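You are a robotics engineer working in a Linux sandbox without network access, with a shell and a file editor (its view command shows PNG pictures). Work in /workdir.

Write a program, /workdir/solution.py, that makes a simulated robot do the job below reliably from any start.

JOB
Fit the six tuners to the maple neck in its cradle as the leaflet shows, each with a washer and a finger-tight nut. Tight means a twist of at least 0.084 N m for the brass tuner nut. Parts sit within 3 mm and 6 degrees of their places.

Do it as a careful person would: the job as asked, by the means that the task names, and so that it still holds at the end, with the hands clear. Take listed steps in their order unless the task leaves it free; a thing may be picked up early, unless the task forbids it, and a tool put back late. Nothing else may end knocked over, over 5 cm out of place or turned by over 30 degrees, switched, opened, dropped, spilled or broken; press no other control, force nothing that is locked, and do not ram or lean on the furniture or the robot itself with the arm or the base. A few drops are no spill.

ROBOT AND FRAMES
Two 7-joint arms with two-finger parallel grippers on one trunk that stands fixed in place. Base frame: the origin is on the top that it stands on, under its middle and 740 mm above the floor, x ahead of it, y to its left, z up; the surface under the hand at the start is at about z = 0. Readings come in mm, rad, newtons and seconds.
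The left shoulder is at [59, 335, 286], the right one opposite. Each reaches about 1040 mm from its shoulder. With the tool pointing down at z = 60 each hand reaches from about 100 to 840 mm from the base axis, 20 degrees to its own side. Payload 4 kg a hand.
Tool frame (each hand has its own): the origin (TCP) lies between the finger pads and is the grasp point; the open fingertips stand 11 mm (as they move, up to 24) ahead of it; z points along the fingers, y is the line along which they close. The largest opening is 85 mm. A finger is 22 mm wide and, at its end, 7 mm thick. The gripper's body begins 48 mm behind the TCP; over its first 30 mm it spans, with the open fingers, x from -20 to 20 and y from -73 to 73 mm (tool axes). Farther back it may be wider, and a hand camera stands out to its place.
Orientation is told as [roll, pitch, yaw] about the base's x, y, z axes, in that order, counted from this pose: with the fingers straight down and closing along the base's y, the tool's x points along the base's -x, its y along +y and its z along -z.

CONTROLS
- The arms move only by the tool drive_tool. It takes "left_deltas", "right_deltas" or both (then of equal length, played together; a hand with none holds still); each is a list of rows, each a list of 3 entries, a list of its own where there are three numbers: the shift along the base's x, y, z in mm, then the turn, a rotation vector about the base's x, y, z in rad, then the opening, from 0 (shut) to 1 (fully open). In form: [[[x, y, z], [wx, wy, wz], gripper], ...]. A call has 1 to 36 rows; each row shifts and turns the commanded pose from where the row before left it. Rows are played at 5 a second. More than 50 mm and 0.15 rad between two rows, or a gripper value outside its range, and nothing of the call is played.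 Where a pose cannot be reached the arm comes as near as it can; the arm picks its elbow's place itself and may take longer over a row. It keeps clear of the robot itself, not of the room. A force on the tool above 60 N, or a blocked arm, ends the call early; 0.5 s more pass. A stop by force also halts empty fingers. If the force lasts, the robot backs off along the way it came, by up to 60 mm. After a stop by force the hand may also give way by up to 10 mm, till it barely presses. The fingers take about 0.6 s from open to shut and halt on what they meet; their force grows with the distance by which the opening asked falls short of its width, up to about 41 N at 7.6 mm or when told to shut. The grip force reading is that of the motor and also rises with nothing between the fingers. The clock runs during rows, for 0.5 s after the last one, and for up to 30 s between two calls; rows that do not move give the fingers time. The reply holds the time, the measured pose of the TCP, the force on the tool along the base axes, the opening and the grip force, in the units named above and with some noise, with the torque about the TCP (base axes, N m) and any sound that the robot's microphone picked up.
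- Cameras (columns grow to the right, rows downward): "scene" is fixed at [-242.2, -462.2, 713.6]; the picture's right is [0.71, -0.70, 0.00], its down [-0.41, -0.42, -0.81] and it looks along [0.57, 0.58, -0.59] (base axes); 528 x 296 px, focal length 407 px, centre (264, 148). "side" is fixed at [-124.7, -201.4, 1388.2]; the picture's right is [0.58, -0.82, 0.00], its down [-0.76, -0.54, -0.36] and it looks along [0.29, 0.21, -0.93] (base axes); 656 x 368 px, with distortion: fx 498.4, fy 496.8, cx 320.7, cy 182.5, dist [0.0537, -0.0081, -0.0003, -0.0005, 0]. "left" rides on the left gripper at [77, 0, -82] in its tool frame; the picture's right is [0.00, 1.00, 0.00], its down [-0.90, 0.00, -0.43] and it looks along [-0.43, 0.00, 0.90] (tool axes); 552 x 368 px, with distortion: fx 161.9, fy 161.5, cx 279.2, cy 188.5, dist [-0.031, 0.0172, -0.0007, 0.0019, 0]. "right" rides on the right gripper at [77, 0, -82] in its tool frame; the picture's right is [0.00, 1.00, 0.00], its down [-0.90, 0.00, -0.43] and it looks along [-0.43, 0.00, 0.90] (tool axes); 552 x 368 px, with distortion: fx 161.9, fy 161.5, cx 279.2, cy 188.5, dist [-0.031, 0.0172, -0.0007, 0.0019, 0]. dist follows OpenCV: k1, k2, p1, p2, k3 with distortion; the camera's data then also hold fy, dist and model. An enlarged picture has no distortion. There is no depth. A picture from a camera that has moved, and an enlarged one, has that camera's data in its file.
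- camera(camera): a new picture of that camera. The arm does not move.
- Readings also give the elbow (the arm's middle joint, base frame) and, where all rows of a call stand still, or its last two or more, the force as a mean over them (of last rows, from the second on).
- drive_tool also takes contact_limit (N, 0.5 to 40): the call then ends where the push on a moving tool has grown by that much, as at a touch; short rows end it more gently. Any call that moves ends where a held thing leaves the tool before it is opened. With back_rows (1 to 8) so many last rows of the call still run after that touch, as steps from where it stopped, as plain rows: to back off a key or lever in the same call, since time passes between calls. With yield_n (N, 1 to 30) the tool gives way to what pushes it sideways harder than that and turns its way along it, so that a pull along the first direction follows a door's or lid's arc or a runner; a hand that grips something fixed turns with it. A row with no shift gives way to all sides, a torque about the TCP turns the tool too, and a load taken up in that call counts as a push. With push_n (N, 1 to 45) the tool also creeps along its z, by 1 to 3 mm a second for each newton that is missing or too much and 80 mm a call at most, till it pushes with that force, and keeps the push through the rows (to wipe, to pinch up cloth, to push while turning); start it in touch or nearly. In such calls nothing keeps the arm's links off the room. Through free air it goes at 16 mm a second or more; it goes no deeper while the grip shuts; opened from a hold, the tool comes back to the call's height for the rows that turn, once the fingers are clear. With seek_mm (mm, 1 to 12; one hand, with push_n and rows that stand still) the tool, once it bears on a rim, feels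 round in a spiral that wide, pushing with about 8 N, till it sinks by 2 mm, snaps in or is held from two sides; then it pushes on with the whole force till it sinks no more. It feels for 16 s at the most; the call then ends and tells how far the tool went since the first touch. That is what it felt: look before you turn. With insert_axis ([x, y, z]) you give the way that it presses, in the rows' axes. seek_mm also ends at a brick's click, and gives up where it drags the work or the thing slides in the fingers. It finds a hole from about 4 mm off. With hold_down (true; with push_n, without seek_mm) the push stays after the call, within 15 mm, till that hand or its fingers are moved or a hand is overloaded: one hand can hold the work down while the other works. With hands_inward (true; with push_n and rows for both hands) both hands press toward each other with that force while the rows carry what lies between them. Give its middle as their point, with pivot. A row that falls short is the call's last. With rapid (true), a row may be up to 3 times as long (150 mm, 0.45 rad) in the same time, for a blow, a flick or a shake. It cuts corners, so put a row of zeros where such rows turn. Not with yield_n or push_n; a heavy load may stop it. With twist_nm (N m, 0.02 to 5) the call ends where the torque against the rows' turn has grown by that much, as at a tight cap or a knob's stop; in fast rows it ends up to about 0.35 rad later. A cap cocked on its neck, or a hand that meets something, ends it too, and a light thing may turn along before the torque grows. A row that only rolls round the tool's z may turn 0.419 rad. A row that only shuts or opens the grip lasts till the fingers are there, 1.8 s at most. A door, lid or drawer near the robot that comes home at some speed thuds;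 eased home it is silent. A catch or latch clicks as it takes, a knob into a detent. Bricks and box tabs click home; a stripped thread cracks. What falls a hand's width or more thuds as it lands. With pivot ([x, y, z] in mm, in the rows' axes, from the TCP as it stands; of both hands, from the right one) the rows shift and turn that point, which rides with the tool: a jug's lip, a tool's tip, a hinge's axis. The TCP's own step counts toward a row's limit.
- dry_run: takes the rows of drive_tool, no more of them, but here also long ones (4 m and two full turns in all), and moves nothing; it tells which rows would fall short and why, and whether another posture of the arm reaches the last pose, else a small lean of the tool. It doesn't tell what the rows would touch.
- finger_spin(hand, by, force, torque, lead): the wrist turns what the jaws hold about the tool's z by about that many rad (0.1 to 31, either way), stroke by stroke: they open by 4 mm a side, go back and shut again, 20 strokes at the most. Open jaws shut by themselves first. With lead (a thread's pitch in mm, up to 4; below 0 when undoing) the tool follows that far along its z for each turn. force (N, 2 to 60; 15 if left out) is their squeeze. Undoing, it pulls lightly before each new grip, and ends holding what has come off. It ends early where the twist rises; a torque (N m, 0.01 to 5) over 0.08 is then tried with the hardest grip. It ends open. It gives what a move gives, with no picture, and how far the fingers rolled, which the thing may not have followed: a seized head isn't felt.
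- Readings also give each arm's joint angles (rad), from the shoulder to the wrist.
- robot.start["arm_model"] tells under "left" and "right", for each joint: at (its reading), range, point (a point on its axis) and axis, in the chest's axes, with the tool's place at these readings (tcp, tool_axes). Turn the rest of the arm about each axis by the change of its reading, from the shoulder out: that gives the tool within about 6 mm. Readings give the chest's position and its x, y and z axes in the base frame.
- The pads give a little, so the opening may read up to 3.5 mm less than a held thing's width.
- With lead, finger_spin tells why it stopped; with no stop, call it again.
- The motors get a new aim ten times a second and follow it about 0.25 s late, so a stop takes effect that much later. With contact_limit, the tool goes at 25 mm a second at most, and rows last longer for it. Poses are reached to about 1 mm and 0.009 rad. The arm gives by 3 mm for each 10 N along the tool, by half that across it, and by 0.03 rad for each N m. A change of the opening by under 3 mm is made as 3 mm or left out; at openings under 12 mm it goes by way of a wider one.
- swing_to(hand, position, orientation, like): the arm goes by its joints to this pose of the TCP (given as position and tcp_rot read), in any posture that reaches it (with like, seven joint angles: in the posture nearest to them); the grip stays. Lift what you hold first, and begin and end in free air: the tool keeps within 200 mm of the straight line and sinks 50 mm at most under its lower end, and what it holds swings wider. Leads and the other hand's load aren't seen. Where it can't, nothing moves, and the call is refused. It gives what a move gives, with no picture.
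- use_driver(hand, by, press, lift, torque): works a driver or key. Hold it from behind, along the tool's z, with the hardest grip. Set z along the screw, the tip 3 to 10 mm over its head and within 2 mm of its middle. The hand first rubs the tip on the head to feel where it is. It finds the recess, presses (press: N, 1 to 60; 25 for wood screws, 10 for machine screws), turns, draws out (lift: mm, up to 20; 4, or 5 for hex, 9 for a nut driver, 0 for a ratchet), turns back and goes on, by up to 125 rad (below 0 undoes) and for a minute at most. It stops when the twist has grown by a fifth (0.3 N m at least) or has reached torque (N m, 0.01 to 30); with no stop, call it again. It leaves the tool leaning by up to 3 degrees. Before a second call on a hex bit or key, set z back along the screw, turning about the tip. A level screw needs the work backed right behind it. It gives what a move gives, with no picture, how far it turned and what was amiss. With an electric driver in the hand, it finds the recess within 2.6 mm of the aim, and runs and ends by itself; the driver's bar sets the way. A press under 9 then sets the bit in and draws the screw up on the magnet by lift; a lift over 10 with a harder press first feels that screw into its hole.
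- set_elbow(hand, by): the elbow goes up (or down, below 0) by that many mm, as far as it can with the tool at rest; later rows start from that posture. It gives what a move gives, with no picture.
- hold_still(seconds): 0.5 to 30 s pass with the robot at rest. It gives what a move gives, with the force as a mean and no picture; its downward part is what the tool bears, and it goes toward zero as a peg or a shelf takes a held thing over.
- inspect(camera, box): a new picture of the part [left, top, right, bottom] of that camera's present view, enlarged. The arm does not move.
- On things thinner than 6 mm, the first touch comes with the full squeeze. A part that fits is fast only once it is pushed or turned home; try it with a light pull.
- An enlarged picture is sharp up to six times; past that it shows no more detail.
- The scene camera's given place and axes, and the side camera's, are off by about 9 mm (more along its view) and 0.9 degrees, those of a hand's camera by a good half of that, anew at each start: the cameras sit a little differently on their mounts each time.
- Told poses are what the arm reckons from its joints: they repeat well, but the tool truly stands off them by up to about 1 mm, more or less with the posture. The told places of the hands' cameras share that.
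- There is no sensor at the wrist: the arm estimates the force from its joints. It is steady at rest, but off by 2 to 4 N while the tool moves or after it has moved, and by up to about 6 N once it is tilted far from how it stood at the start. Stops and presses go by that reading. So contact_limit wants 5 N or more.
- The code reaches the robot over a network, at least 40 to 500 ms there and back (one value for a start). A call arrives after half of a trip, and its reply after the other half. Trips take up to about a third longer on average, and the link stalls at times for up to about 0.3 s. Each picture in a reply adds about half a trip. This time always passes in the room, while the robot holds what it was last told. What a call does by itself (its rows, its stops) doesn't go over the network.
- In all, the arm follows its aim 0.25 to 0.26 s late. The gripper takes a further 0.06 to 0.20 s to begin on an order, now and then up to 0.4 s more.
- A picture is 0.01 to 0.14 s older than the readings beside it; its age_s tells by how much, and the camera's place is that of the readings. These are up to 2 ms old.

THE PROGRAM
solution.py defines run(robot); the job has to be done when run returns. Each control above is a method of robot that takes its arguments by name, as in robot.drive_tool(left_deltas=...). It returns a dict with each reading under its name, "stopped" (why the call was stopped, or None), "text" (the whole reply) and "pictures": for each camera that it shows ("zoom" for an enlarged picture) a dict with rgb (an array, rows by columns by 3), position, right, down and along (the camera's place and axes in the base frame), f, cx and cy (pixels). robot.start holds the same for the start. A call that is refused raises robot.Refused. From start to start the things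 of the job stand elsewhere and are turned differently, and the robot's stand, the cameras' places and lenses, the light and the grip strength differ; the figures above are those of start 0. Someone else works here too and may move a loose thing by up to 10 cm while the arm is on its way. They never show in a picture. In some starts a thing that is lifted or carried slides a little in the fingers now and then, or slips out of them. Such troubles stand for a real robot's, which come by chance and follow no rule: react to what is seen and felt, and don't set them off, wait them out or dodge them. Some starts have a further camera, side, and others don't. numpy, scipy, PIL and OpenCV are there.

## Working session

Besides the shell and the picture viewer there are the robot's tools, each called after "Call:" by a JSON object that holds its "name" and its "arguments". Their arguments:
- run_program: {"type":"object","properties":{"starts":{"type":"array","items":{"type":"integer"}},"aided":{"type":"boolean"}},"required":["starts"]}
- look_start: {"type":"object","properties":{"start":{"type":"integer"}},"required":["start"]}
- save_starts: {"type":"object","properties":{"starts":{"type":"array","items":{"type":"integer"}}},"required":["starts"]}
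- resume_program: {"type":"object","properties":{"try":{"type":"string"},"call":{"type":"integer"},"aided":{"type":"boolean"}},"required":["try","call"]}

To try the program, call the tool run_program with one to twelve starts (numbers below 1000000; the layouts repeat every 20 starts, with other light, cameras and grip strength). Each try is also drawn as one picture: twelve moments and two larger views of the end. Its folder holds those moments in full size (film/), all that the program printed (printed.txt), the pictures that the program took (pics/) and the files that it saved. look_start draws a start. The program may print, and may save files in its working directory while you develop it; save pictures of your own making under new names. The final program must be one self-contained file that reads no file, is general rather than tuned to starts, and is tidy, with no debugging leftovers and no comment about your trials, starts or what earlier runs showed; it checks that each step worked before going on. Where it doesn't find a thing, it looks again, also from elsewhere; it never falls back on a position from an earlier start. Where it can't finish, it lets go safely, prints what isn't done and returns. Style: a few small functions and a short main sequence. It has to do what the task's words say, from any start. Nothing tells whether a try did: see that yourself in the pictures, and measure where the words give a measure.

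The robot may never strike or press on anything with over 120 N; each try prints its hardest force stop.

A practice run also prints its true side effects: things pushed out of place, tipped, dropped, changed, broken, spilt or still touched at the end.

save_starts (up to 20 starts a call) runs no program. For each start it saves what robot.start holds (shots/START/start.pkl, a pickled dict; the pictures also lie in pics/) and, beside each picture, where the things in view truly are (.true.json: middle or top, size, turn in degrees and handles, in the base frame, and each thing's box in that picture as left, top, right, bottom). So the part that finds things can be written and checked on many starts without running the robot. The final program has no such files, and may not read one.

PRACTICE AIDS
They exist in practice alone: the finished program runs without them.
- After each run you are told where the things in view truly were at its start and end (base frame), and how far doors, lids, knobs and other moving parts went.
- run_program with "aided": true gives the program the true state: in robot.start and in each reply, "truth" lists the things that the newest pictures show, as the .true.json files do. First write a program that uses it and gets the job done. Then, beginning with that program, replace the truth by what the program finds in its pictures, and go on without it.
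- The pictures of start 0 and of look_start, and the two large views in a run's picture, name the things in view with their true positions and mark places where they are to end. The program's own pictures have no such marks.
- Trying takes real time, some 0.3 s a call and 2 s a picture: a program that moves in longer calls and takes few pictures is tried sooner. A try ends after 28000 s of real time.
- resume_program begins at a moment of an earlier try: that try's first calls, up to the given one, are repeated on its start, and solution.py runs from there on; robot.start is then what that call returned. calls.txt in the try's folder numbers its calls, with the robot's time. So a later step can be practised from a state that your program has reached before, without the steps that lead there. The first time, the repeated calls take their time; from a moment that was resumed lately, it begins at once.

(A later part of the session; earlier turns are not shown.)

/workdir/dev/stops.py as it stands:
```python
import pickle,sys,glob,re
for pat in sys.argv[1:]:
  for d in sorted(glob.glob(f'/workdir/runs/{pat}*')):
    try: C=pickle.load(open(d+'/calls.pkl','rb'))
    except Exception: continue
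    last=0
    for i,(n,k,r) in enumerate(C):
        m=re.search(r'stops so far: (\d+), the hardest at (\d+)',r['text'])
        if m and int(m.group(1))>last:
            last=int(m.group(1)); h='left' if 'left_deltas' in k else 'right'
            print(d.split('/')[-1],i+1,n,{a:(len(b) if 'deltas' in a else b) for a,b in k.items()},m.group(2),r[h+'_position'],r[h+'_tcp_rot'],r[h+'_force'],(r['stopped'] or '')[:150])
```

```bash
cd /workdir; python3 dev/stops.py 052 | cut -c1-220 | head -30; grep -n UNWIND runs/052_start48/log.txt | cut -c1-200 | head; ls runs/052_start48 | head -30
```

```text
052_start48 128 swing_to {'hand': 'right', 'position': [np.float64(641.8823303819609), np.float64(-326.9815260739089), np.float64(217.11635352120396)], 'like': [np.float64(-0.131), np.float64(0.7175), np.float64(-0.261),
27:UNWIND [1.138, 1.035, -0.522, 0.853, 0.333, 1.234, 0.862]
116:UNWIND [-1.353, 1.005, -2.075, 2.271, 0.834, 1.538, 1.04]
271:UNWIND [3.067, -0.74, 2.082, 1.984, 0.576, 0.983, -1.243]
calls.pkl
calls.txt
film
film.png
log.txt
pics
printed.txt
solution.py
state_fit_neck.pkl
state_fit_nuts.pkl
state_fit_tuners.pkl
state_fit_washers.pkl
state_get_ready.pkl
state_tighten_nuts.pkl
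views.pkl
```

```bash
cd /workdir; cat src/d_arm.py src/e_bench.py 2>/dev/null | cut -c1-200 || ls
```

```text
# ---------------------------------------------------------------- the arms

FULL = 85.      # widest opening
WRIST = 310.    # the wrist joint lies this far behind the TCP
UPPER_ARM, FOREARM = 421., 315.
CRUISE = 112.   # a TCP this high clears everything on the mat
FLIP = pose(pitch=np.pi)
HEADINGS = np.arange(24) * 15 * DEG
FINGER = (0, 0), (7, 0), (0, 9), (14, 11), (0, 20), (14, 24), (0, 36), (28, 42)  # outward and back from the tip
HULL = np.array([  # balls round the hand: x, y, z, radius
    (0, 30, -45, 22), (0, -30, -45, 22), (0, 0, -90, 45), (84, 0, -92, 32),
    (35, 0, -165, 55), (0, 0, -230, 50), (0, 0, -300, 55)], float)


def fingertips(width):
    """How far the fingertips lie ahead of the TCP."""
    return np.sqrt(56.5 ** 2 - (width / 2 - 5.5) ** 2) - 32.5


def tool(tip, heading, tilt=0., width=11.):
    """The pose with the fingertips at tip. The camera looks along heading; tilt leans the wrist that way."""
    return pose(*tip, heading, tilt) @ FLIP @ pose(z=-fingertips(width))


def tilt_of(frame):
    return np.arcsin(frame[2, 0])


def straight(a, b, stride=40.):
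    shift, turn = b[:3, 3] - a[:3, 3], turn_between(a, b)
    count = int(max(norm(shift) / stride, norm(turn) / .13)) + 1
    path = []
    for share in np.arange(1, count + 1) / count:
        path.append(moved(a, share * shift))
        path[-1][:3, :3] = Rotation.from_rotvec(share * turn).as_matrix() @ a[:3, :3]
    return path


def hide_hand(view, hand, width):
    gap, tip = width / 2, fingertips(width)
    for side in (-1, 1):
        view.hide(hand, (-11.5, 11.5), (side * gap, side * (gap + 7.5)), (tip - 3, tip - 38))
        view.hide(hand, (-9, 9), (side * (gap + 1), side * (gap + 14)), (tip - 11, tip - 45))
        view.hide(hand, (-14, 14), (side * (gap + 1), side * 70), (tip - 42, -70))
    view.hide(hand, (-20, 20), (-70, 70), (-48, -70))


class Arm:
    """One arm with its gripper and its camera."""

    def __init__(self, bench, side):
        self.bench, self.side, start = bench, side, bench.robot.start
        self.model, self.lens = start['arm_model'][side], start['pictures'][side]
        self.joints = np.add(start['chest position'], self.model['point'])
        self.shoulder = np.r_[self.joints[0, :2], self.joints[1, 2]]
        self.mount = inv(self.pose) @ camera_pose(self.lens)
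        self.home, self.aim, self.opening = self.pose, self.pose, FULL
        self.outward = np.sign(self.shoulder[1])

    def reading(self, name):
        return self.bench.readings[f'{self.side}_{name}']

    @property
    def pose(self):
        return pose(*self.reading('position'), *self.reading('tcp_rot')[::-1]) @ FLIP

    @property
    def width(self):
        return self.reading('gripper_width')

    def rows(self, path):
        return [[list(b[:3, 3] - a[:3, 3]), list(turn_between(a, b)), self.opening / FULL]
                for a, b in zip([self.aim] + path, path)]

    def polar(self, frame):
        """The wrist's distance and bearing from the foot, the height, the heading off that bearing, tilt and roll."""
        x, y, _ = place(frame, (0, 0, -WRIST)) - self.shoulder
        bearing, heading = np.arctan2(y, x), np.arctan2(-frame[1, 0], -frame[0, 0])
        return np.array([np.hypot(x, y), bearing, frame[2, 3], (heading - bearing) % (2 * np.pi),
                         tilt_of(frame), np.arctan2(frame[2, 1], -frame[2, 2])])

    def unpolar(self, distance, bearing, height, heading=np.pi, tilt=0., roll=0.):
        frame = pose(0, 0, 0, bearing + heading, tilt, roll) @ FLIP
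        wrist = self.shoulder[:2] + distance * np.array([np.cos(bearing), np.sin(bearing)])
        return moved(frame, (*wrist + WRIST * frame[:2, 2], height))

    def strain(self, frame):
        """By how many mm a pose is out of reach or too near to something; 0 if it is fine."""
        distance, bearing, _, heading, *_ = self.polar(frame)
        height = place(frame, (0, 0, -WRIST))[2] - self.shoulder[2]
        reach = np.hypot(distance, height)
        folded = np.clip((reach ** 2 + FOREARM ** 2 - UPPER_ARM ** 2) / (2 * reach * FOREARM), -1, 1)
        forearm = pose(yaw=bearing, pitch=np.arccos(folded) - np.arctan2(height, distance))
        _, sideways, upward = frame[:3, 2] @ forearm[:3, :3]
        bent_back = 100 * (upward + .1 - .4 * abs(sideways))  # there the wrist would flip over
        twisted = 100 * (abs(heading - np.pi) - 165 * DEG)
        balls = place(frame, HULL[:, :3])
        gap = min(np.minimum(self.bench.gaps(balls), balls[:, 2]) - HULL[:, 3])
        return sum(max(0, over) for over in (252 - reach, reach - 720, 170 - distance, bent_back, twisted, -gap))

    def arc(self, a, b, bulge):
        """The steps from a to b, both given as polar, that go round the arm's foot."""
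        half = min(abs(b[1] - a[1]) / 2, 1.3)
        for count in itertools.count(1):
            path = []
            for share in np.linspace(0, 1, count + 1):
                at = a + share * (b - a)
                chord = at[0] * np.cos(half) / np.cos((2 * share - 1) * half)
                at[0] = max(chord, min(a[0], b[0], 260)) + bulge * np.sin(np.pi * share)
                path.append(self.unpolar(*at))
            if all(norm((v - u)[:3, 3]) < 45 and norm(turn_between(u, v)) < .14 for u, v in zip(path, path[1:])):
                return path[1:]

    def way(self, start, goal):
        """A way up, over everything and down to goal. If need be, the hand goes upright in between."""
        ways = []
        for height, bulge in itertools.product((CRUISE, 160, 220, 280), (0, 90)):
            a, b = (self.polar(moved(end, UP * max(0, height - end[2, 3]))) for end in (start, goal))
            over = self.arc(a, b, bulge)
            if height > CRUISE and norm([a[4:], b[4:]]) > .1:
                first, last = np.r_[a[:4], 0, 0], np.r_[b[:4], 0, 0]
                upright = self.arc(a, first, 0) + self.arc(first, last, bulge) + self.arc(last, b, 0)
                over = min(over, upright, key=self.strain_along)
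            ways.append((self.strain_along(over), straight(start, self.unpolar(*a)) + over + straight(over[-1], goal)))
            if ways[-1][0] == 0:
                break
        return min(ways, key=lambda way: way[0])[1]

    def strain_along(self, path):
        return sum(map(self.strain, path))

    def may_reach(self, *stops):
        return not any(self.strain(stop) or self.strain(moved(stop, UP * max(0, CRUISE - stop[2, 3])))
                       for stop in stops)

    def reaches(self, *stops, then=()):
        """Whether the hand can travel to these poses in turn; the robot is asked, too."""
        if not self.may_reach(*stops):
            return False
        self.bench.use(self)
        while not self.rehearse([self.way(a, b) for a, b in zip((self.aim, *stops), stops)] + [then]):
            if not self.wound_up(.5):
                return False
            self.unwind()
        return True

    def rehearse(self, ways):
        path = [step for way in ways for step in way[::-(len(way) * len(ways) // 34 + 1)][::-1]]
        with suppress(Trouble):
            reply = self.bench.call('dry_run', **{f'{self.side}_deltas': self.rows(path)})
            return not any('short' in name for name in reply)
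        return False

    def travel(self, goal):
        """Goes up, over everything and down to goal; straight there if that is nearly overhead."""
        if self.miss(moved(goal, UP * (self.aim - goal)[2, 3])) > 6:
            above = moved(goal, UP * max(0, CRUISE - goal[2, 3]))
            self.drive(self.way(self.aim, above))
            if self.miss(above) > 6:
                self.drive(self.way(self.aim, above))
            if self.wound_up() or self.miss(above) > 6:
                self.unwind()
                self.drive(self.way(self.aim, above))
            if self.miss(above) > 12:
                raise Trouble(f'the {self.side} hand did not get to its place')
        if self.miss(goal) > 1.4:
            self.move(goal)

    def wound_up(self, limit=2.):
        """Whether the shoulder is near its end, or the upper arm or forearm is rolled past limit."""
        return (np.abs(self.reading('joint angles')[:5:2]) > (2.5, limit, limit)).any()

    def pose_at(self, angles):
        """Where the tool is at these joint angles."""
        frame = np.eye(4)
        for point, axis, turn in zip(self.joints, self.model['axis'], angles - self.model['at']):
            spin = pose(*point)
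            spin[:3, :3] = Rotation.from_rotvec(np.multiply(axis, turn)).as_matrix()
            frame = frame @ spin @ pose(*-point)
        return frame @ self.home

    def swing(self, angles):
        goal = self.pose_at(angles)
        self.bench.readings = self.bench.call(
            'swing_to', hand=self.side, position=list(goal[:3, 3]), like=list(angles),
            orientation=list(Rotation.from_matrix((goal @ FLIP)[:3, :3]).as_euler('xyz')))
        self.aim = self.pose
        print('   ', self.reading('joint angles'), self.miss(goal))  #D

    def unwind(self):
        """Swings to a plain posture in small steps, well out to the side where there is room for it."""
        plain = np.array([-1.4, .4, 0, 1.4, 0, 1.35, 0])
        for stride in (.5, .4, .3):
            print('UNWIND', self.reading('joint angles'))  #D
            self.drive(self.way(self.aim, self.unpolar(480, self.outward * 1.4, 280)))
            wound = np.array(self.reading('joint angles'))
            for angles in np.linspace(wound, plain, int(abs(plain - wound).max() / stride) + 2)[1:]:
                with suppress(Trouble):
                    self.swing(angles)
            if not self.wound_up(.5):
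                return
        raise Trouble(f'the {self.side} arm cannot be unwound')

    def miss(self, goal):
        """How far the hand is off a pose; 0.01 rad count as 1 mm."""
        return max(norm((goal - self.pose)[:3, 3]), 100 * norm(turn_between(self.pose, goal)))

    def move(self, goal, stride=40.):
        self.drive(straight(self.aim, goal, stride))
        self.settle(goal)

    def settle(self, goal):
        """Makes up for a small lag; a large one means that the arm was held up."""
        if self.miss(goal) > 12:
            raise Trouble(f'the {self.side} hand did not get to its place')
        if self.miss(goal) > 1.4:
            self.aim = self.pose
            self.drive(straight(self.aim, goal))

    def drive(self, path, **options):
        return self.bench.drive({self: path}, **options)

    def feel(self, goal, limit=7):
        """Goes slowly to goal, or till it meets something; gives how far short of goal it ends."""
        self.drive(straight(self.aim, goal, 1.4), contact_limit=limit)
        return norm((self.pose - goal)[:3, 3])

    def grip(self, opening):
        self.opening = opening
        self.drive([self.aim])

    def rise(self, by):
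        self.move(moved(self.aim, UP * by))

    def view(self, point, size):
        """An enlarged picture that shows size mm round point."""
        camera, lens = self.pose @ self.mount, self.lens
        ahead = place(inv(camera), point)
        frame = np.array(lens['rgb'].shape[1::-1])
        half = np.clip(lens['f'] * size / 2 / ahead[2] / frame[1], 1 / 12, 1 / 2) * frame
        middle = np.clip(lens['f'] * ahead[:2] / ahead[2] + (lens['cx'], lens['cy']), half, frame - half)
        view = View(self.picture([*middle - half, *middle + half]), camera)
        hide_hand(view, self.pose, self.width)
        return view

    def picture(self, box):
        return self.bench.call('inspect', camera=self.side, box=[int(b) for b in box])['pictures']['zoom']

    def calibrate(self):
        """Finds how the camera truly sits, from the look of the open fingers."""
        x, y = self.lens['cx'], self.lens['cy']
        view = View(self.picture([x - 135, y - 1, x + 135, y + 179]), np.eye(4))
        to_camera = inv(self.mount)

        def shape(eye):
            return place(to_camera, finger_shape(eye))

        starts = [search(view, [(shape, pose(z=z))], pose(z=95), 14)[0] for z in range(-24, 26, 2)]
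        best = max((fit([view], shape, start.pose, np.array([4, 4, 4, .012, .012, .012]), 2)
                    for start in sorted(starts, key=score_of)[-6:]), key=score_of)
        if best.score > .75:
            self.mount = self.mount @ inv(best.pose)
        return best.score > .75

    def park(self, distance=330.):
        self.travel(self.unpolar(distance, self.outward * 65 * DEG, 230))


# ---------------------------------------------------------------- the bench

COLUMN = 58.  # radius of the robot's columns, with room to spare
MAST = -40., 0., 900.  # the top of the one that carries its head
# boxes round the things, each in its own frame: lowest corner, highest corner
CRADLE = ((-43, -545, -20), (43, 89, -11.5)), ((-43, -68, -20), (43, 70, 0)), ((-43, -530, -20), (43, -468, 14))
NECK = [((-37, -68, -40), (37, 81, 0)), ((-28, -86, -40), (28, -68, 0)),
        ((-22, -230, -12), (22, -86, 14)), ((-28, -540, -14), (28, -230, 14))]
RACK = [((-37.5, -125, -22), (37.5, 125, -10))] + [
    ((x - 7.5, y - 7.5, -22), (x + 7.5, y + 7.5, 4.4)) for x in (-21, 21) for y in range(-100, 101, 40)]
NEXT_BENCH = ((-225, 440, -20), (900, 1500, 150)), ((240, 440, -20), (900, 1500, 480))  # as seen from the nest
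TUNER = ((-4.5, -4.5, -14), (4.5, 4.5, 45)), ((-8, -16, -14), (44, 16, 12))
SEATED = {side: np.sort(PARTS * (1, side, 1) - [[0, 0, 14], [0, 0, 0]], axis=1) for side in (TREBLE, BASS)}


def gaps_to(boxes, points):
    if not boxes:
        return np.full(len(points), np.inf)
    frames, low, high = (np.array(column)[:, None] for column in zip(*boxes))
    within = (points - frames[..., :3, 3]) @ frames[:, 0, :3, :3]
    return norm(within - np.clip(within, low, high), axis=2).min(0)


class Bench:
    """The robot and what it has found out about the things in front of it."""

    def __init__(self, robot):
        self.robot, self.readings = robot, robot.start
        self.left, self.right = self.arms = Arm(self, 'left'), Arm(self, 'right')
        self.latest = self.left  # the arm that was last put to work
        self.nest = self.neck = self.rack = self.table = None
        self.loose, self.seated = [], {}
        self.tried = []  # poses in which a hand has gone for a part
        self.looks = list(LOOKS)  # those that have not yet failed to show a lost part
        self.leaflet = 420., np.inf  # where its foot is, and how far it runs to the left

    def call(self, control, **details):
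        try:
            return getattr(self.robot, control)(**details)
        except self.robot.Refused as refusal:
            raise Trouble(f'the robot refused a call ({refusal})') from None

    def boxes(self):
        """What stands on the mat, as (pose, lowest corner, highest corner)."""
        things = [(found.pose, TUNER) for found in self.loose]
        things += [(pocket, SEATED[side]) for (side, _), pocket in self.seated.items()]
        if self.nest is not None:
            things += [(self.nest, CRADLE), (self.neck, NECK), (self.rack, RACK), (pose(*self.nest[:3, 3]), NEXT_BENCH)]
        return [(frame, *box) for frame, parts in things for box in parts]

    def gaps(self, points, level=-np.inf):
        """The distance from each point to the nearest thing that stands on the bench, higher than level."""
        x, y, z = np.transpose(points)
        foot, end = self.leaflet
        gaps = [foot + 160 - x, np.hypot(np.maximum(foot + .38 * z - x, 0), np.maximum(y - end, 0))]
        for top in (self.left.shoulder, self.right.shoulder, MAST):
            gaps.append(norm([x - top[0], y - top[1], np.maximum(z - top[2], 0)], axis=0) - COLUMN)
        boxes = [(frame, low, high) for frame, low, high in self.boxes() if frame[2, 3] + high[2] > level]
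        return np.min(gaps + [gaps_to(boxes, points)], 0)

    def bare_spots(self, near):
        """Bare places on the left part of the mat, the nearest first."""
        spots = place(self.nest, list(itertools.product(range(-210, 300, 30), range(-90, 301, 30), [-10])))
        spots = spots[(self.gaps(spots) > 50) & (spots[:, 0] > 0)] * [1, 1, 0]
        return sorted(spots, key=lambda spot: norm(spot - near))

    def drive(self, paths, **options):
        """Plays a path for each arm; gives the reason if that was stopped."""
        for first in range(0, len(next(iter(paths.values()))), 36):
            rows = {f'{arm.side}_deltas': arm.rows(path[first:first + 36]) for arm, path in paths.items()}
            self.readings = self.call('drive_tool', **rows, **options)
            stopped, held_up = self.readings['stopped'], False
            for arm, path in paths.items():
                arm.aim = path[first:first + 36][-1]
                if stopped or arm.miss(arm.aim) > 5:
                    arm.aim, held_up = arm.pose, True
            if stopped and 'left the tool' in stopped:
                raise Trouble('a part slipped out of the fingers')
            if held_up:
                return stopped

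    def shift(self, arms, by, stride=40., **options):
        way = straight(pose(), pose(*by), stride)
        return self.drive({arm: [step @ arm.aim for step in way] for arm in arms}, **options)

    def use(self, arm):
        """Takes the other arm out of the way."""
        for other in self.arms:
            if other is not arm and other.outward * other.polar(other.aim)[1] < 60 * DEG:
                other.park()
        self.latest = arm
        return arm


def cheapest(options, cost, works):
    """The cheapest of the options that work, or None."""
    return next(filter(works, sorted(options, key=cost)), None)


def look(arm, point, height, size, heading=None):
    """Takes a picture of point from about straight above, with the TCP at height."""
    def over(heading, tilt):
        frame = tool((0, 0, 0), heading, tilt)
        frame[2, 3] = height
        eye = (frame @ arm.mount)[:3, 3]
        return moved(frame, (*(point - eye - frame[:3, 2] * (point - eye)[2] / frame[2, 2])[:2], 0))

    def cost(frame):
        turn = abs(arm.polar(frame) - arm.polar(arm.aim))[3] if heading is None else -np.cos(yaw_of(frame) - heading)
        return 7 * abs(tilt_of(frame)) + turn

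    frame = cheapest([over(h, t * DEG) for h in HEADINGS for t in (0, -15, 15, -30, 30)], cost, arm.may_reach)
    if frame is None:
        raise Trouble('a place on the mat cannot be looked at')
    arm.bench.use(arm).travel(frame)
    return arm.view(point, size)


def is_clear(bench, hand, opening, parts=()):
    """Whether open fingers get down to a pose, not tried before, and meet neither the parts nor anything else."""
    points = place(hand, [(x, side * (opening / 2 + y), fingertips(opening) - back)
                          for x in (-11, -4, 4, 11) for side in (-1, 1) for y, back in FINGER])
    way = np.concatenate([points + UP * z for z in range(0, 36, 7)])
    room = min(points[:, 2].min(), bench.gaps(points).min(), gaps_to(parts, way).min())
    return room > .5 and all(norm((hand - old)[:3, 3]) + 25 * norm(turn_between(hand, old)) > 14 for old in bench.tried)


def plan(bench, thing, grips, goals, arms=None):
    """The arm, the grip and the goal for taking a thing to one of the goals, or None."""
    def cost(option):
        arm, grip = option
        room = bench.gaps(place(thing @ grip, [(0, -20, 14), (0, 20, 14)]), thing[2, 3]).min()
        return 4 * lean(thing @ grip @ FLIP) + .5 * np.cos(yaw_of(grip)) + max(0, 12 - room) + (arm is bench.right)

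    for arm, grip in sorted(itertools.product(arms or bench.arms, grips), key=cost):
        if arm.may_reach(thing @ grip):
            for goal in itertools.islice((goal for goal in goals if arm.may_reach(goal @ grip)), 2):
                if arm.reaches(thing @ grip, goal @ grip):
                    return arm, grip, goal


def clear_away(arm):
    """Takes a held part to just over a bare place on the mat."""
    grip = moved(arm.aim, UP * 75 - arm.aim[:3, 3])
    goals = (pose(*spot, yaw) @ grip for spot in arm.bench.bare_spots(arm.aim[:3, 3]) for yaw in HEADINGS[::6])
    for goal in itertools.islice(filter(arm.may_reach, goals), 4):
        with suppress(Trouble):
            return arm.travel(goal)


def let_go(bench):
    """Sets down what the hands hold, a small part on the bare mat, and raises them."""
    holders = [arm for arm in bench.arms if arm.opening == 0 and arm.width > 2]
    for arm in holders:
        if arm.width < 30:
            clear_away(arm)
    with suppress(Trouble):
        if holders:
            bench.shift(holders, UP * (15 - min(arm.aim[2, 3] for arm in holders)), 3, contact_limit=8)
    for arm in bench.arms:
        arm.opening = min(max(arm.opening, arm.width + 12), FULL)
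    bench.drive({arm: [arm.aim] for arm in bench.arms})
    for arm in bench.arms:
        arm.drive(straight(arm.aim, moved(arm.aim, UP * max(0, CRUISE - arm.aim[2, 3]))))


def succeeds(step, bench, *details):
    """Tries a step; if there is trouble, it says so and frees the hands."""
    try:
        step(bench, *details)
        return True
    except Trouble as trouble:
        print(f'Setback: {trouble}.')
        print('#', bench.robot.n, bench.readings['t'])  #D
        let_go(bench)
        return False
```

```bash
cd /workdir; sed -n 100,135p runs/052_start48/log.txt | cut -c1-220; sed -n 112,135p runs/052_start48/calls.txt | cut -c1-260; cat runs/052_start48/printed.txt | cut -c1-200 | head
```

```text
#186 drive_tool {'left_deltas': 1} t 391.0 ('l', [459.3, 478.0, 74.9], [-0.005, -0.264, -1.365], 'F', [-3.1, 0.7, 0.0], 'T', [-0.24, -0.45, 0.3], 'w', 25.5, 0.1) ['stops so far: 1, the hardest at 60 N']
#187 drive_tool {'left_deltas': 10, 'contact_limit': 10} t 393.6 ('l', [459.3, 478.6, 38.7], [-0.005, -0.264, -1.365], 'F', [-3.5, 0.0, 1.5], 'T', [-0.06, -0.46, 0.06], 'w', 25.5, 0.0) ['stops so far: 1, the hardest at 6
#188 drive_tool {'left_deltas': 1} t 394.8 ('l', [459.3, 478.7, 38.9], [-0.005, -0.264, -1.365], 'F', [-3.5, 0.2, 1.7], 'T', [-0.05, -0.46, 0.06], 'w', 9.2, 38.1) ['stops so far: 1, the hardest at 60 N']
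   width 9.2
#189 drive_tool {'left_deltas': 16} t 398.6 ('l', [235.2, 340.6, 111.7], [-0.01, -0.264, 3.134], 'F', [-1.2, 0.0, 0.5], 'T', [-0.04, -0.16, 0.09], 'w', 9.2, 38.3) ['stops so far: 1, the hardest at 60 N']
#190 drive_tool {'left_deltas': 2} t 399.6 ('l', [234.7, 339.4, 63.9], [-0.01, -0.264, 3.134], 'F', [0.4, -0.1, 1.8], 'T', [-0.13, 0.09, 0.22], 'w', 9.2, 38.0) ['stops so far: 1, the hardest at 60 N']
   in hand 0.58 [-0.16  0.29  0.26  0.09 -0.07 -0.01] nest 0.52 [ 1.01 -0.42  0.04]
#192 drive_tool {'left_deltas': 1} t 400.8 ('l', [236.3, 339.2, 61.3], [-0.01, -0.264, 3.136], 'F', [-0.9, -1.5, 0.7], 'T', [0.15, -0.25, 0.07], 'w', 9.2, 37.4) ['stops so far: 1, the hardest at 60 N']
#193 drive_tool {'left_deltas': 8, 'contact_limit': 7} t 402.9 ('l', [235.8, 339.2, 52.9], [-0.01, -0.264, 3.136], 'F', [-2.0, 0.0, 3.5], 'T', [-0.12, -0.5, 0.09], 'w', 9.2, 37.8) ['stops so far: 1, the hardest at 60 N',
   short 2.5
#194 drive_tool {'left_deltas': 1} t 404.1 ('l', [235.8, 339.2, 52.8], [-0.01, -0.264, 3.136], 'F', [-1.9, 0.1, 3.4], 'T', [-0.13, -0.49, 0.1], 'w', 25.5, 0.0) ['stops so far: 1, the hardest at 60 N']
#195 drive_tool {'left_deltas': 2} t 405.1 ('l', [236.4, 338.9, 97.6], [-0.01, -0.26, 3.135], 'F', [-1.5, 0.1, 0.8], 'T', [-0.19, -0.31, -0.16], 'w', 25.5, 0.0) ['stops so far: 1, the hardest at 60 N']
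   set 0.66 [ 0.54 -0.12  0.82  0.17 -0.   -0.1 ]
#197 drive_tool {'left_deltas': 19} t 409.8 ('l', [259.2, 346.8, 130.5], [0.002, -0.002, 0.778], 'F', [-0.5, 1.3, -0.4], 'T', [-0.3, -0.18, 0.1], 'w', 85.1, 0.1) ['stops so far: 1, the hardest at 60 N']
count: nest 0.68 [(1, -1), (1, 0), (1, 1), (-1, -1), (-1, 1)] 0
#199 drive_tool {'left_deltas': 5} t 412.7 ('l', [273.2, 401.5, 200.9], [-0.002, -0.001, 1.045], 'F', [-2.5, -0.9, 1.0], 'T', [-0.14, -0.51, 0.2], 'w', 85.1, 0.1) ['stops so far: 1, the hardest at 60 N']
UNWIND [-1.353, 1.005, -2.075, 2.271, 0.834, 1.538, 1.04]
#200 drive_tool {'left_deltas': 27} t 418.7 ('l', [141.1, 803.1, 280.4], [-0.002, -0.003, -1.747], 'F', [-1.1, -1.7, -0.8], 'T', [0.13, -0.22, 0.02], 'w', 85.1, 0.1) ['stops so far: 1, the hardest at 60 N']
#201 swing_to {'hand': 'left', 'position': [np.float64(146.62225984057233), np.float64(783.1968971554815), np.float64(255.42622751992627)], 'like': [np.float64(-1.8186666666666667), np.float64(0.6173333333333333), np.flo
    [-1.789, 0.597, -0.752, 1.375, 0.408, 1.445, -0.326] 0.42771430185352755
#202 swing_to {'hand': 'left', 'position': [np.float64(145.04996039202678), np.float64(778.9906158814938), np.float64(260.5550238714002)], 'like': [np.float64(-1.6093333333333333), np.float64(0.5086666666666667), np.floa
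    [-1.583, 0.503, -0.361, 1.386, 0.201, 1.401, -0.152] 0.7063047334215705
#203 swing_to {'hand': 'left', 'position': [np.float64(140.2844356583516), np.float64(790.2467012590497), np.float64(292.33695758709166)], 'like': [np.float64(-1.4), np.float64(0.4), np.float64(0.0), np.float64(1.4), np.
    [-1.384, 0.4, 0.026, 1.401, -0.01, 1.349, 0.012] 0.5635561550648952
#204 drive_tool {'left_deltas': 27} t 430.3 ('l', [272.8, 401.1, 199.6], [0.003, -0.001, 1.045], 'F', [-1.0, -0.1, 0.4], 'T', [0.0, -0.17, 0.11], 'w', 85.1, 0.1) ['stops so far: 1, the hardest at 60 N']
#206 drive_tool {'left_deltas': 5} t 441.5 ('l', [301.3, 342.3, 111.8], [0.0, 0.0, 0.785], 'F', [-2.8, 0.6, 0.2], 'T', [-0.23, -0.37, 0.12], 'w', 85.1, 0.0) ['stops so far: 1, the hardest at 60 N']
#207 drive_tool {'left_deltas': 1} t 442.3 ('l', [300.3, 342.8, 109.9], [0.0, 0.0, 0.785], 'F', [-2.0, -0.2, 1.1], 'T', [0.02, -0.34, 0.14], 'w', 85.1, 0.1) ['stops so far: 1, the hardest at 60 N']
#209 drive_tool {'left_deltas': 4} t 443.8 ('l', [332.0, 282.3, 111.9], [0.002, 0.0, 0.785], 'F', [-2.8, 1.0, 0.8], 'T', [-0.23, -0.46, 0.07], 'w', 85.1, 0.0) ['stops so far: 1, the hardest at 60 N']
#210 drive_tool {'left_deltas': 1} t 444.6 ('l', [332.5, 282.2, 110.3], [0.0, 0.0, 0.785], 'F', [-2.5, -0.3, -0.2], 'T', [-0.07, -0.58, 0.21], 'w', 85.1, 0.0) ['stops so far: 1, the hardest at 60 N']
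#212 drive_tool {'left_deltas': 5} t 446.3 ('l', [336.4, 378.3, 112.1], [-0.002, 0.002, 0.785], 'F', [-1.5, -0.7, 0.3], 'T', [0.0, -0.38, 0.11], 'w', 85.1, 0.1) ['stops so far: 1, the hardest at 60 N']
#213 drive_tool {'left_deltas': 1} t 447.1 ('l', [336.1, 378.1, 110.1], [0.0, 0.0, 0.785], 'F', [-0.9, -0.7, 1.2], 'T', [-0.03, -0.14, 0.04], 'w', 85.1, 0.0) ['stops so far: 1, the hardest at 60 N']
   hunt 0.72 [229.66 292.4   10.64   3.    -6.09 -14.92] 0.55 [229.04 297.98  14.86  -0.89   0.22   0.82]
#215 hold_still {'seconds': 0.5} t 471.0 ('l', [336.2, 378.2, 110.1], [0.0, 0.0, 0.785], 'F', [-1.0, -0.7, 1.2], 'T', [-0.01, -0.14, 0.05], 'w', 85.1, 0.2) ('r', [200.1, -629.6, 229.5], [0.005, -0.005, 2.004], 'F', [-0.4
saved fit_tuners call 215
#216 drive_tool {'left_deltas': 8} t 473.2 ('l', [488.7, 332.9, 275.1], [-0.002, 0.0, 0.52], 'F', [-1.5, 1.7, -0.2], 'T', [-0.33, -0.24, -0.05], 'w', 85.1, 0.0) ['stops so far: 1, the hardest at 60 N']
#218 drive_tool {'left_deltas': 2} t 481.3 ('l', [485.7, 331.8, 219.8], [-0.002, 0.0, 0.52], 'F', [-3.2, -0.3, -1.0], 'T', [0.12, -0.53, 0.05], 'w', 85.1, 0.0) ['stops so far: 1, the hardest at 60 N']
112 277.1 s drive_tool
113 279.7 s drive_tool
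114 280.9 s drive_tool
115 283.0 s drive_tool
116 284.0 s drive_tool
117 284.2 s inspect
118 285.3 s drive_tool
119 287.5 s drive_tool
120 288.9 s drive_tool
121 289.9 s drive_tool
122 290.0 s inspect
123 292.4 s drive_tool
124 294.4 s drive_tool
125 297.0 s drive_tool
126 298.8 s swing_to
127 300.7 s swing_to
128 302.2 s swing_to
129 305.3 s swing_to
130 307.2 s swing_to
131 309.1 s swing_to
132 311.2 s drive_tool
133 311.4 s dry_run
134 317.6 s drive_tool
135 318.4 s drive_tool
Setback: a part slipped out of the fingers.
All six tuners are fitted.
real 1460 calls 760 MB 200
```

View /workdir/runs/052_start48/film.png

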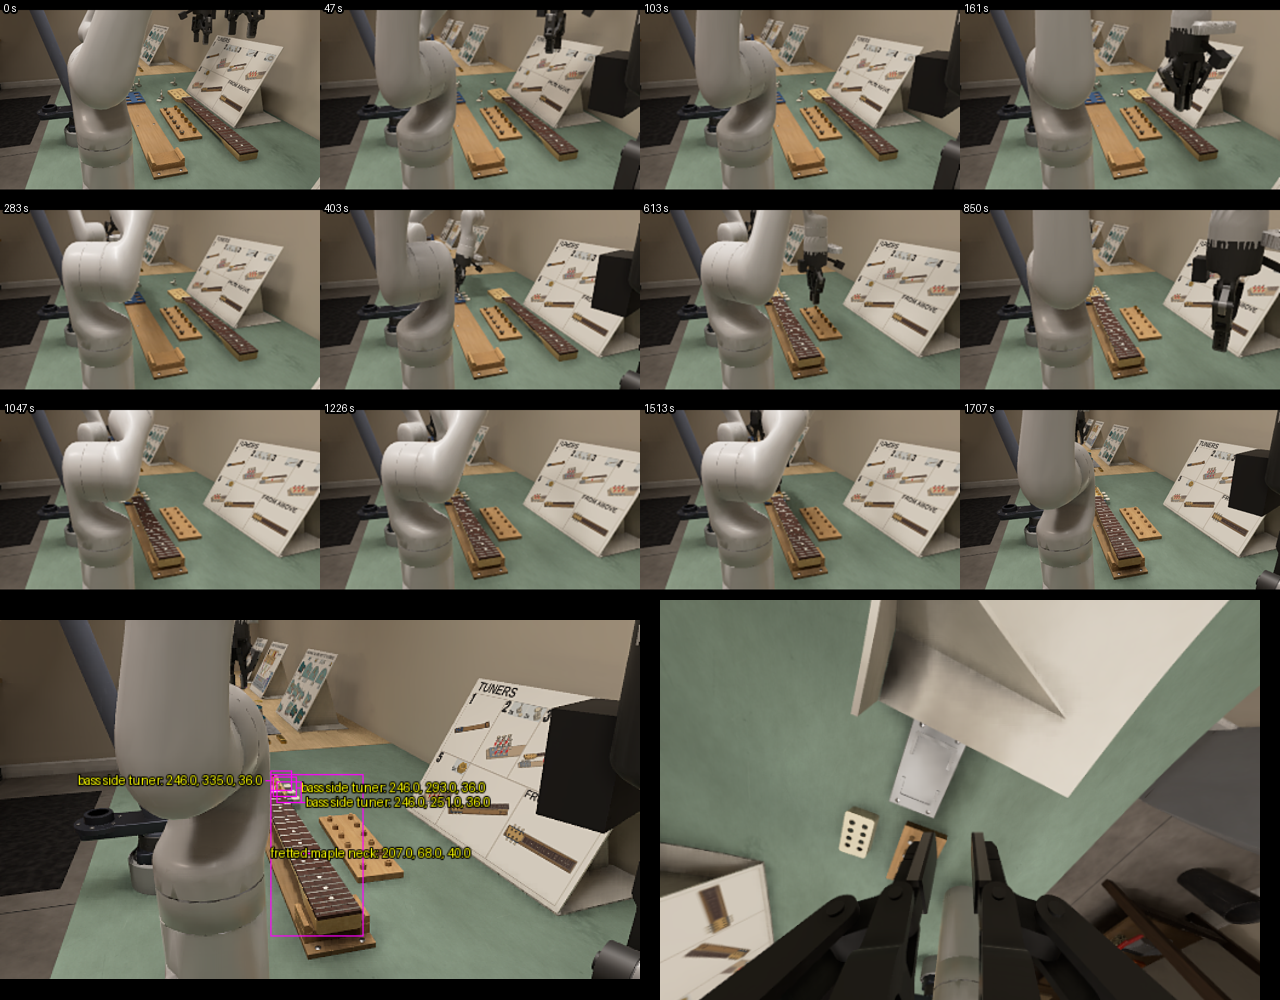

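```bash
cd /workdir; grep -n -E "^#(12[0-9]|13[0-4]) |UNWIND|^    \[" runs/052_start48/log.txt | sed -n 1,40p | sed 's/np.float64//g' | cut -c1-330; sed -n 1,30p runs/052_start48/log.txt | sed 's/np.float64//g' | cut -c1-200
```

```text
25:#123 drive_tool {'right_deltas': 36} t 292.4 ('r', [188.2, 336.7, 129.6], [0.006, 0.161, -0.78], 'F', [-1.6, 1.3, -1.3], 'T', [-0.32, -0.21, 0.1], 'w', 25.5, 0.0) ['right hand out of reach, approached as far as the arm can: row 2 (row 2: the arm would meet the other arm; short by 30.0 mm and 0.0 rad)']
26:#124 drive_tool {'right_deltas': 36} t 294.4 ('r', [188.1, 336.7, 129.5], [0.004, 0.161, -0.78], 'F', [-1.5, 1.0, -1.0], 'T', [-0.29, -0.32, 0.1], 'w', 25.5, 0.0) ['right hand out of reach, approached as far as the arm can: row 1 (row 1: the arm would meet the other arm; short by 30.0 mm and 0.0 rad)']
27:UNWIND [1.138, 1.035, -0.522, 0.853, 0.333, 1.234, 0.862]
28:#125 drive_tool {'right_deltas': 36} t 297.0 ('r', [188.1, 336.7, 129.5], [0.004, 0.161, -0.78], 'F', [-1.6, 1.1, -1.0], 'T', [-0.29, -0.32, 0.08], 'w', 25.5, 0.1) ['right hand out of reach, approached as far as the arm can: row 1 (row 1: the arm would meet the other arm; short by 30.0 mm and 0.0 rad)']
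29:    [0.723, 0.925, -0.408, 0.942, 0.248, 1.255, 0.738] 0.6603125813580505
30:    [0.297, 0.813, -0.346, 1.045, 0.213, 1.269, 0.578] 6.079096464298604
31:#128 swing_to {'hand': 'right', 'position': [(641.8823303819609), (-326.9815260739089), (217.11635352120396)], 'like': [(-0.131), (0.7175), (-0.261), (1.1265), (0.1665), (1.292), (0.431)], 'orientation': [(0.0033103396674392105), (0.027518206410435342), (-2.600060396968823)]} t 302.2 ('r', [620.9, -201.3, 213.0], [-0.01, 0.02
32:    [0.068, 0.717, -0.29, 1.147, 0.176, 1.288, 0.483] 127.4874446792151
33:#129 swing_to {'hand': 'right', 'position': [(548.3103441267057), (-572.8345215836285), (244.255818122417)], 'like': [(-0.554), (0.6116666666666666), (-0.174), (1.2176666666666667), (0.11100000000000002), (1.3113333333333335), (0.28733333333333333)], 'orientation': [(0.011001020342768397), (0.006334344639439271), (3.046509780
34:    [-0.548, 0.609, -0.164, 1.223, 0.106, 1.306, 0.293] 0.4520440353311828
35:#130 swing_to {'hand': 'right', 'position': [(363.360637881637), (-736.2869248035361), (269.585487286821)], 'like': [(-0.9769999999999999), (0.5058333333333334), (-0.08699999999999997), (1.3088333333333333), (0.055499999999999994), (1.3306666666666667), (0.14366666666666672)], 'orientation': [(0.012083072145939067), (-0.00393
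36:    [-0.958, 0.49, -0.08, 1.299, 0.068, 1.346, 0.126] 11.246208329970605
37:#131 swing_to {'hand': 'right', 'position': [(140.86704673809587), (-790.2417499480068), (292.44795712548665)], 'like': [(-1.4), (0.4), (0.0), (1.4), (0.0), (1.35), (0.0)], 'orientation': [(0.0007034010897940535), (-0.008709816589645536), (1.742631045484611)]} t 309.1 ('r', [140.5, -789.2, 292.5], [-0.002, -0.007, 1.742], 'F'
38:    [-1.374, 0.396, 0.04, 1.407, -0.017, 1.347, 0.016] 1.1057462289813875
39:#132 drive_tool {'right_deltas': 7} t 311.2 ('r', [200.0, -629.7, 229.4], [0.005, -0.005, 2.004], 'F', [-1.1, 0.7, -3.6], 'T', [-0.28, -0.26, 0.0], 'w', 25.5, 0.0) ['stops so far: 1, the hardest at 60 N']
41:#134 drive_tool {'left_deltas': 24} t 317.6 ('l', [241.8, 465.2, 111.9], [-0.007, 0.468, 1.276], 'F', [-1.5, 0.8, -1.9], 'T', [-0.3, -0.12, 0.41], 'w', 26.3, 0.1) ['stops so far: 1, the hardest at 60 N']
116:UNWIND [-1.353, 1.005, -2.075, 2.271, 0.834, 1.538, 1.04]
119:    [-1.789, 0.597, -0.752, 1.375, 0.408, 1.445, -0.326] 0.42771430185352755
121:    [-1.583, 0.503, -0.361, 1.386, 0.201, 1.401, -0.152] 0.7063047334215705
123:    [-1.384, 0.4, 0.026, 1.401, -0.01, 1.349, 0.012] 0.5635561550648952
271:UNWIND [3.067, -0.74, 2.082, 1.984, 0.576, 0.983, -1.243]
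275:    [0.522, -0.517, 1.438, 1.419, 0.572, 1.485, -0.454] 0.6522864631911324
277:    [0.019, -0.279, 1.07, 1.412, 0.415, 1.452, -0.332] 0.4883942402323555
279:    [-0.408, -0.065, 0.738, 1.41, 0.297, 1.422, -0.239] 0.3575378740417541
281:    [-0.908, 0.164, 0.365, 1.412, 0.15, 1.379, -0.12] 0.5766975919665225
283:    [-1.377, 0.394, 0.035, 1.408, -0.012, 1.342, 0.014] 0.740318216918841
saved get_ready call 47
count: nest 0.74 [] 6
tuner [ 335.62  285.96    0.   -132.37] right [-135.    0.] [184.57 254.49  14.   179.91]
   pick 0.53 [ 0.63 -0.76  0.   -0.13  0.    0.  ]
   width 8.9
#61 drive_tool {'right_deltas': 36} t 150.8 ('r', [334.3, 286.7, 174.9], [-0.002, -0.004, 1.615], 'F', [-0.3, 0.8, -1.6], 'T', [-0.21, 0.01, -0.02], 'w', 0.0, 30.4) ['stopped in row 4 (right hand): th
Setback: a part slipped out of the fingers.
# 61 150.8
count: nest 0.73 [] 5
   hunt 0.74 [348.43 326.48   1.95 152.98  -0.2    1.1 ] 0.55 [349.03 327.14   0.   154.52   0.     0.  ]
tuner [117.54 183.46   0.   123.31] right [-165.    0.] [185.01 255.84  14.   179.96]
   pick 0.51 [ 1.77 -0.16  0.    0.57  0.    0.  ]
   width 8.9
   in hand 0.63 [ 0.41 -0.13  0.21  0.19 -0.09  0.07] nest 0.70 [-0.68 -0.34  0.41]
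   short 7.6
   in hand 0.64 [ 0.06  0.04  0.1  -0.07 -0.04  0.06] nest 0.68 [-0.52 -0.58  0.29]
   short 2.8
   set 0.68 [ 0.27 -0.06  1.45 -0.31  0.17  0.39]
tuner [349.03 327.14   0.   154.52] right [135.   9.] [185.07 339.84  14.   179.96]
   pick 0.48 [-0.06  0.01  0.    0.1   0.    0.  ]
   width 8.9
   in hand 0.53 [-0.2   0.32  0.27 -0.18 -0.21 -0.02] nest 0.48 [-0.4   0.25  0.49]
   short 1.9
   set 0.57 [ 0.31 -0.32  0.47  0.73 -0.32 -0.74]
#123 drive_tool {'right_deltas': 36} t 292.4 ('r', [188.2, 336.7, 129.6], [0.006, 0.161, -0.78], 'F', [-1.6, 1.3, -1.3], 'T', [-0.32, -0.21, 0.1], 'w', 25.5, 0.0) ['right hand out of reach, approached
#124 drive_tool {'right_deltas': 36} t 294.4 ('r', [188.1, 336.7, 129.5], [0.004, 0.161, -0.78], 'F', [-1.5, 1.0, -1.0], 'T', [-0.29, -0.32, 0.1], 'w', 25.5, 0.0) ['right hand out of reach, approached
UNWIND [1.138, 1.035, -0.522, 0.853, 0.333, 1.234, 0.862]
#125 drive_tool {'right_deltas': 36} t 297.0 ('r', [188.1, 336.7, 129.5], [0.004, 0.161, -0.78], 'F', [-1.6, 1.1, -1.0], 'T', [-0.29, -0.32, 0.08], 'w', 25.5, 0.1) ['right hand out of reach, approache
    [0.723, 0.925, -0.408, 0.942, 0.248, 1.255, 0.738] 0.6603125813580505
    [0.297, 0.813, -0.346, 1.045, 0.213, 1.269, 0.578] 6.079096464298604
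```

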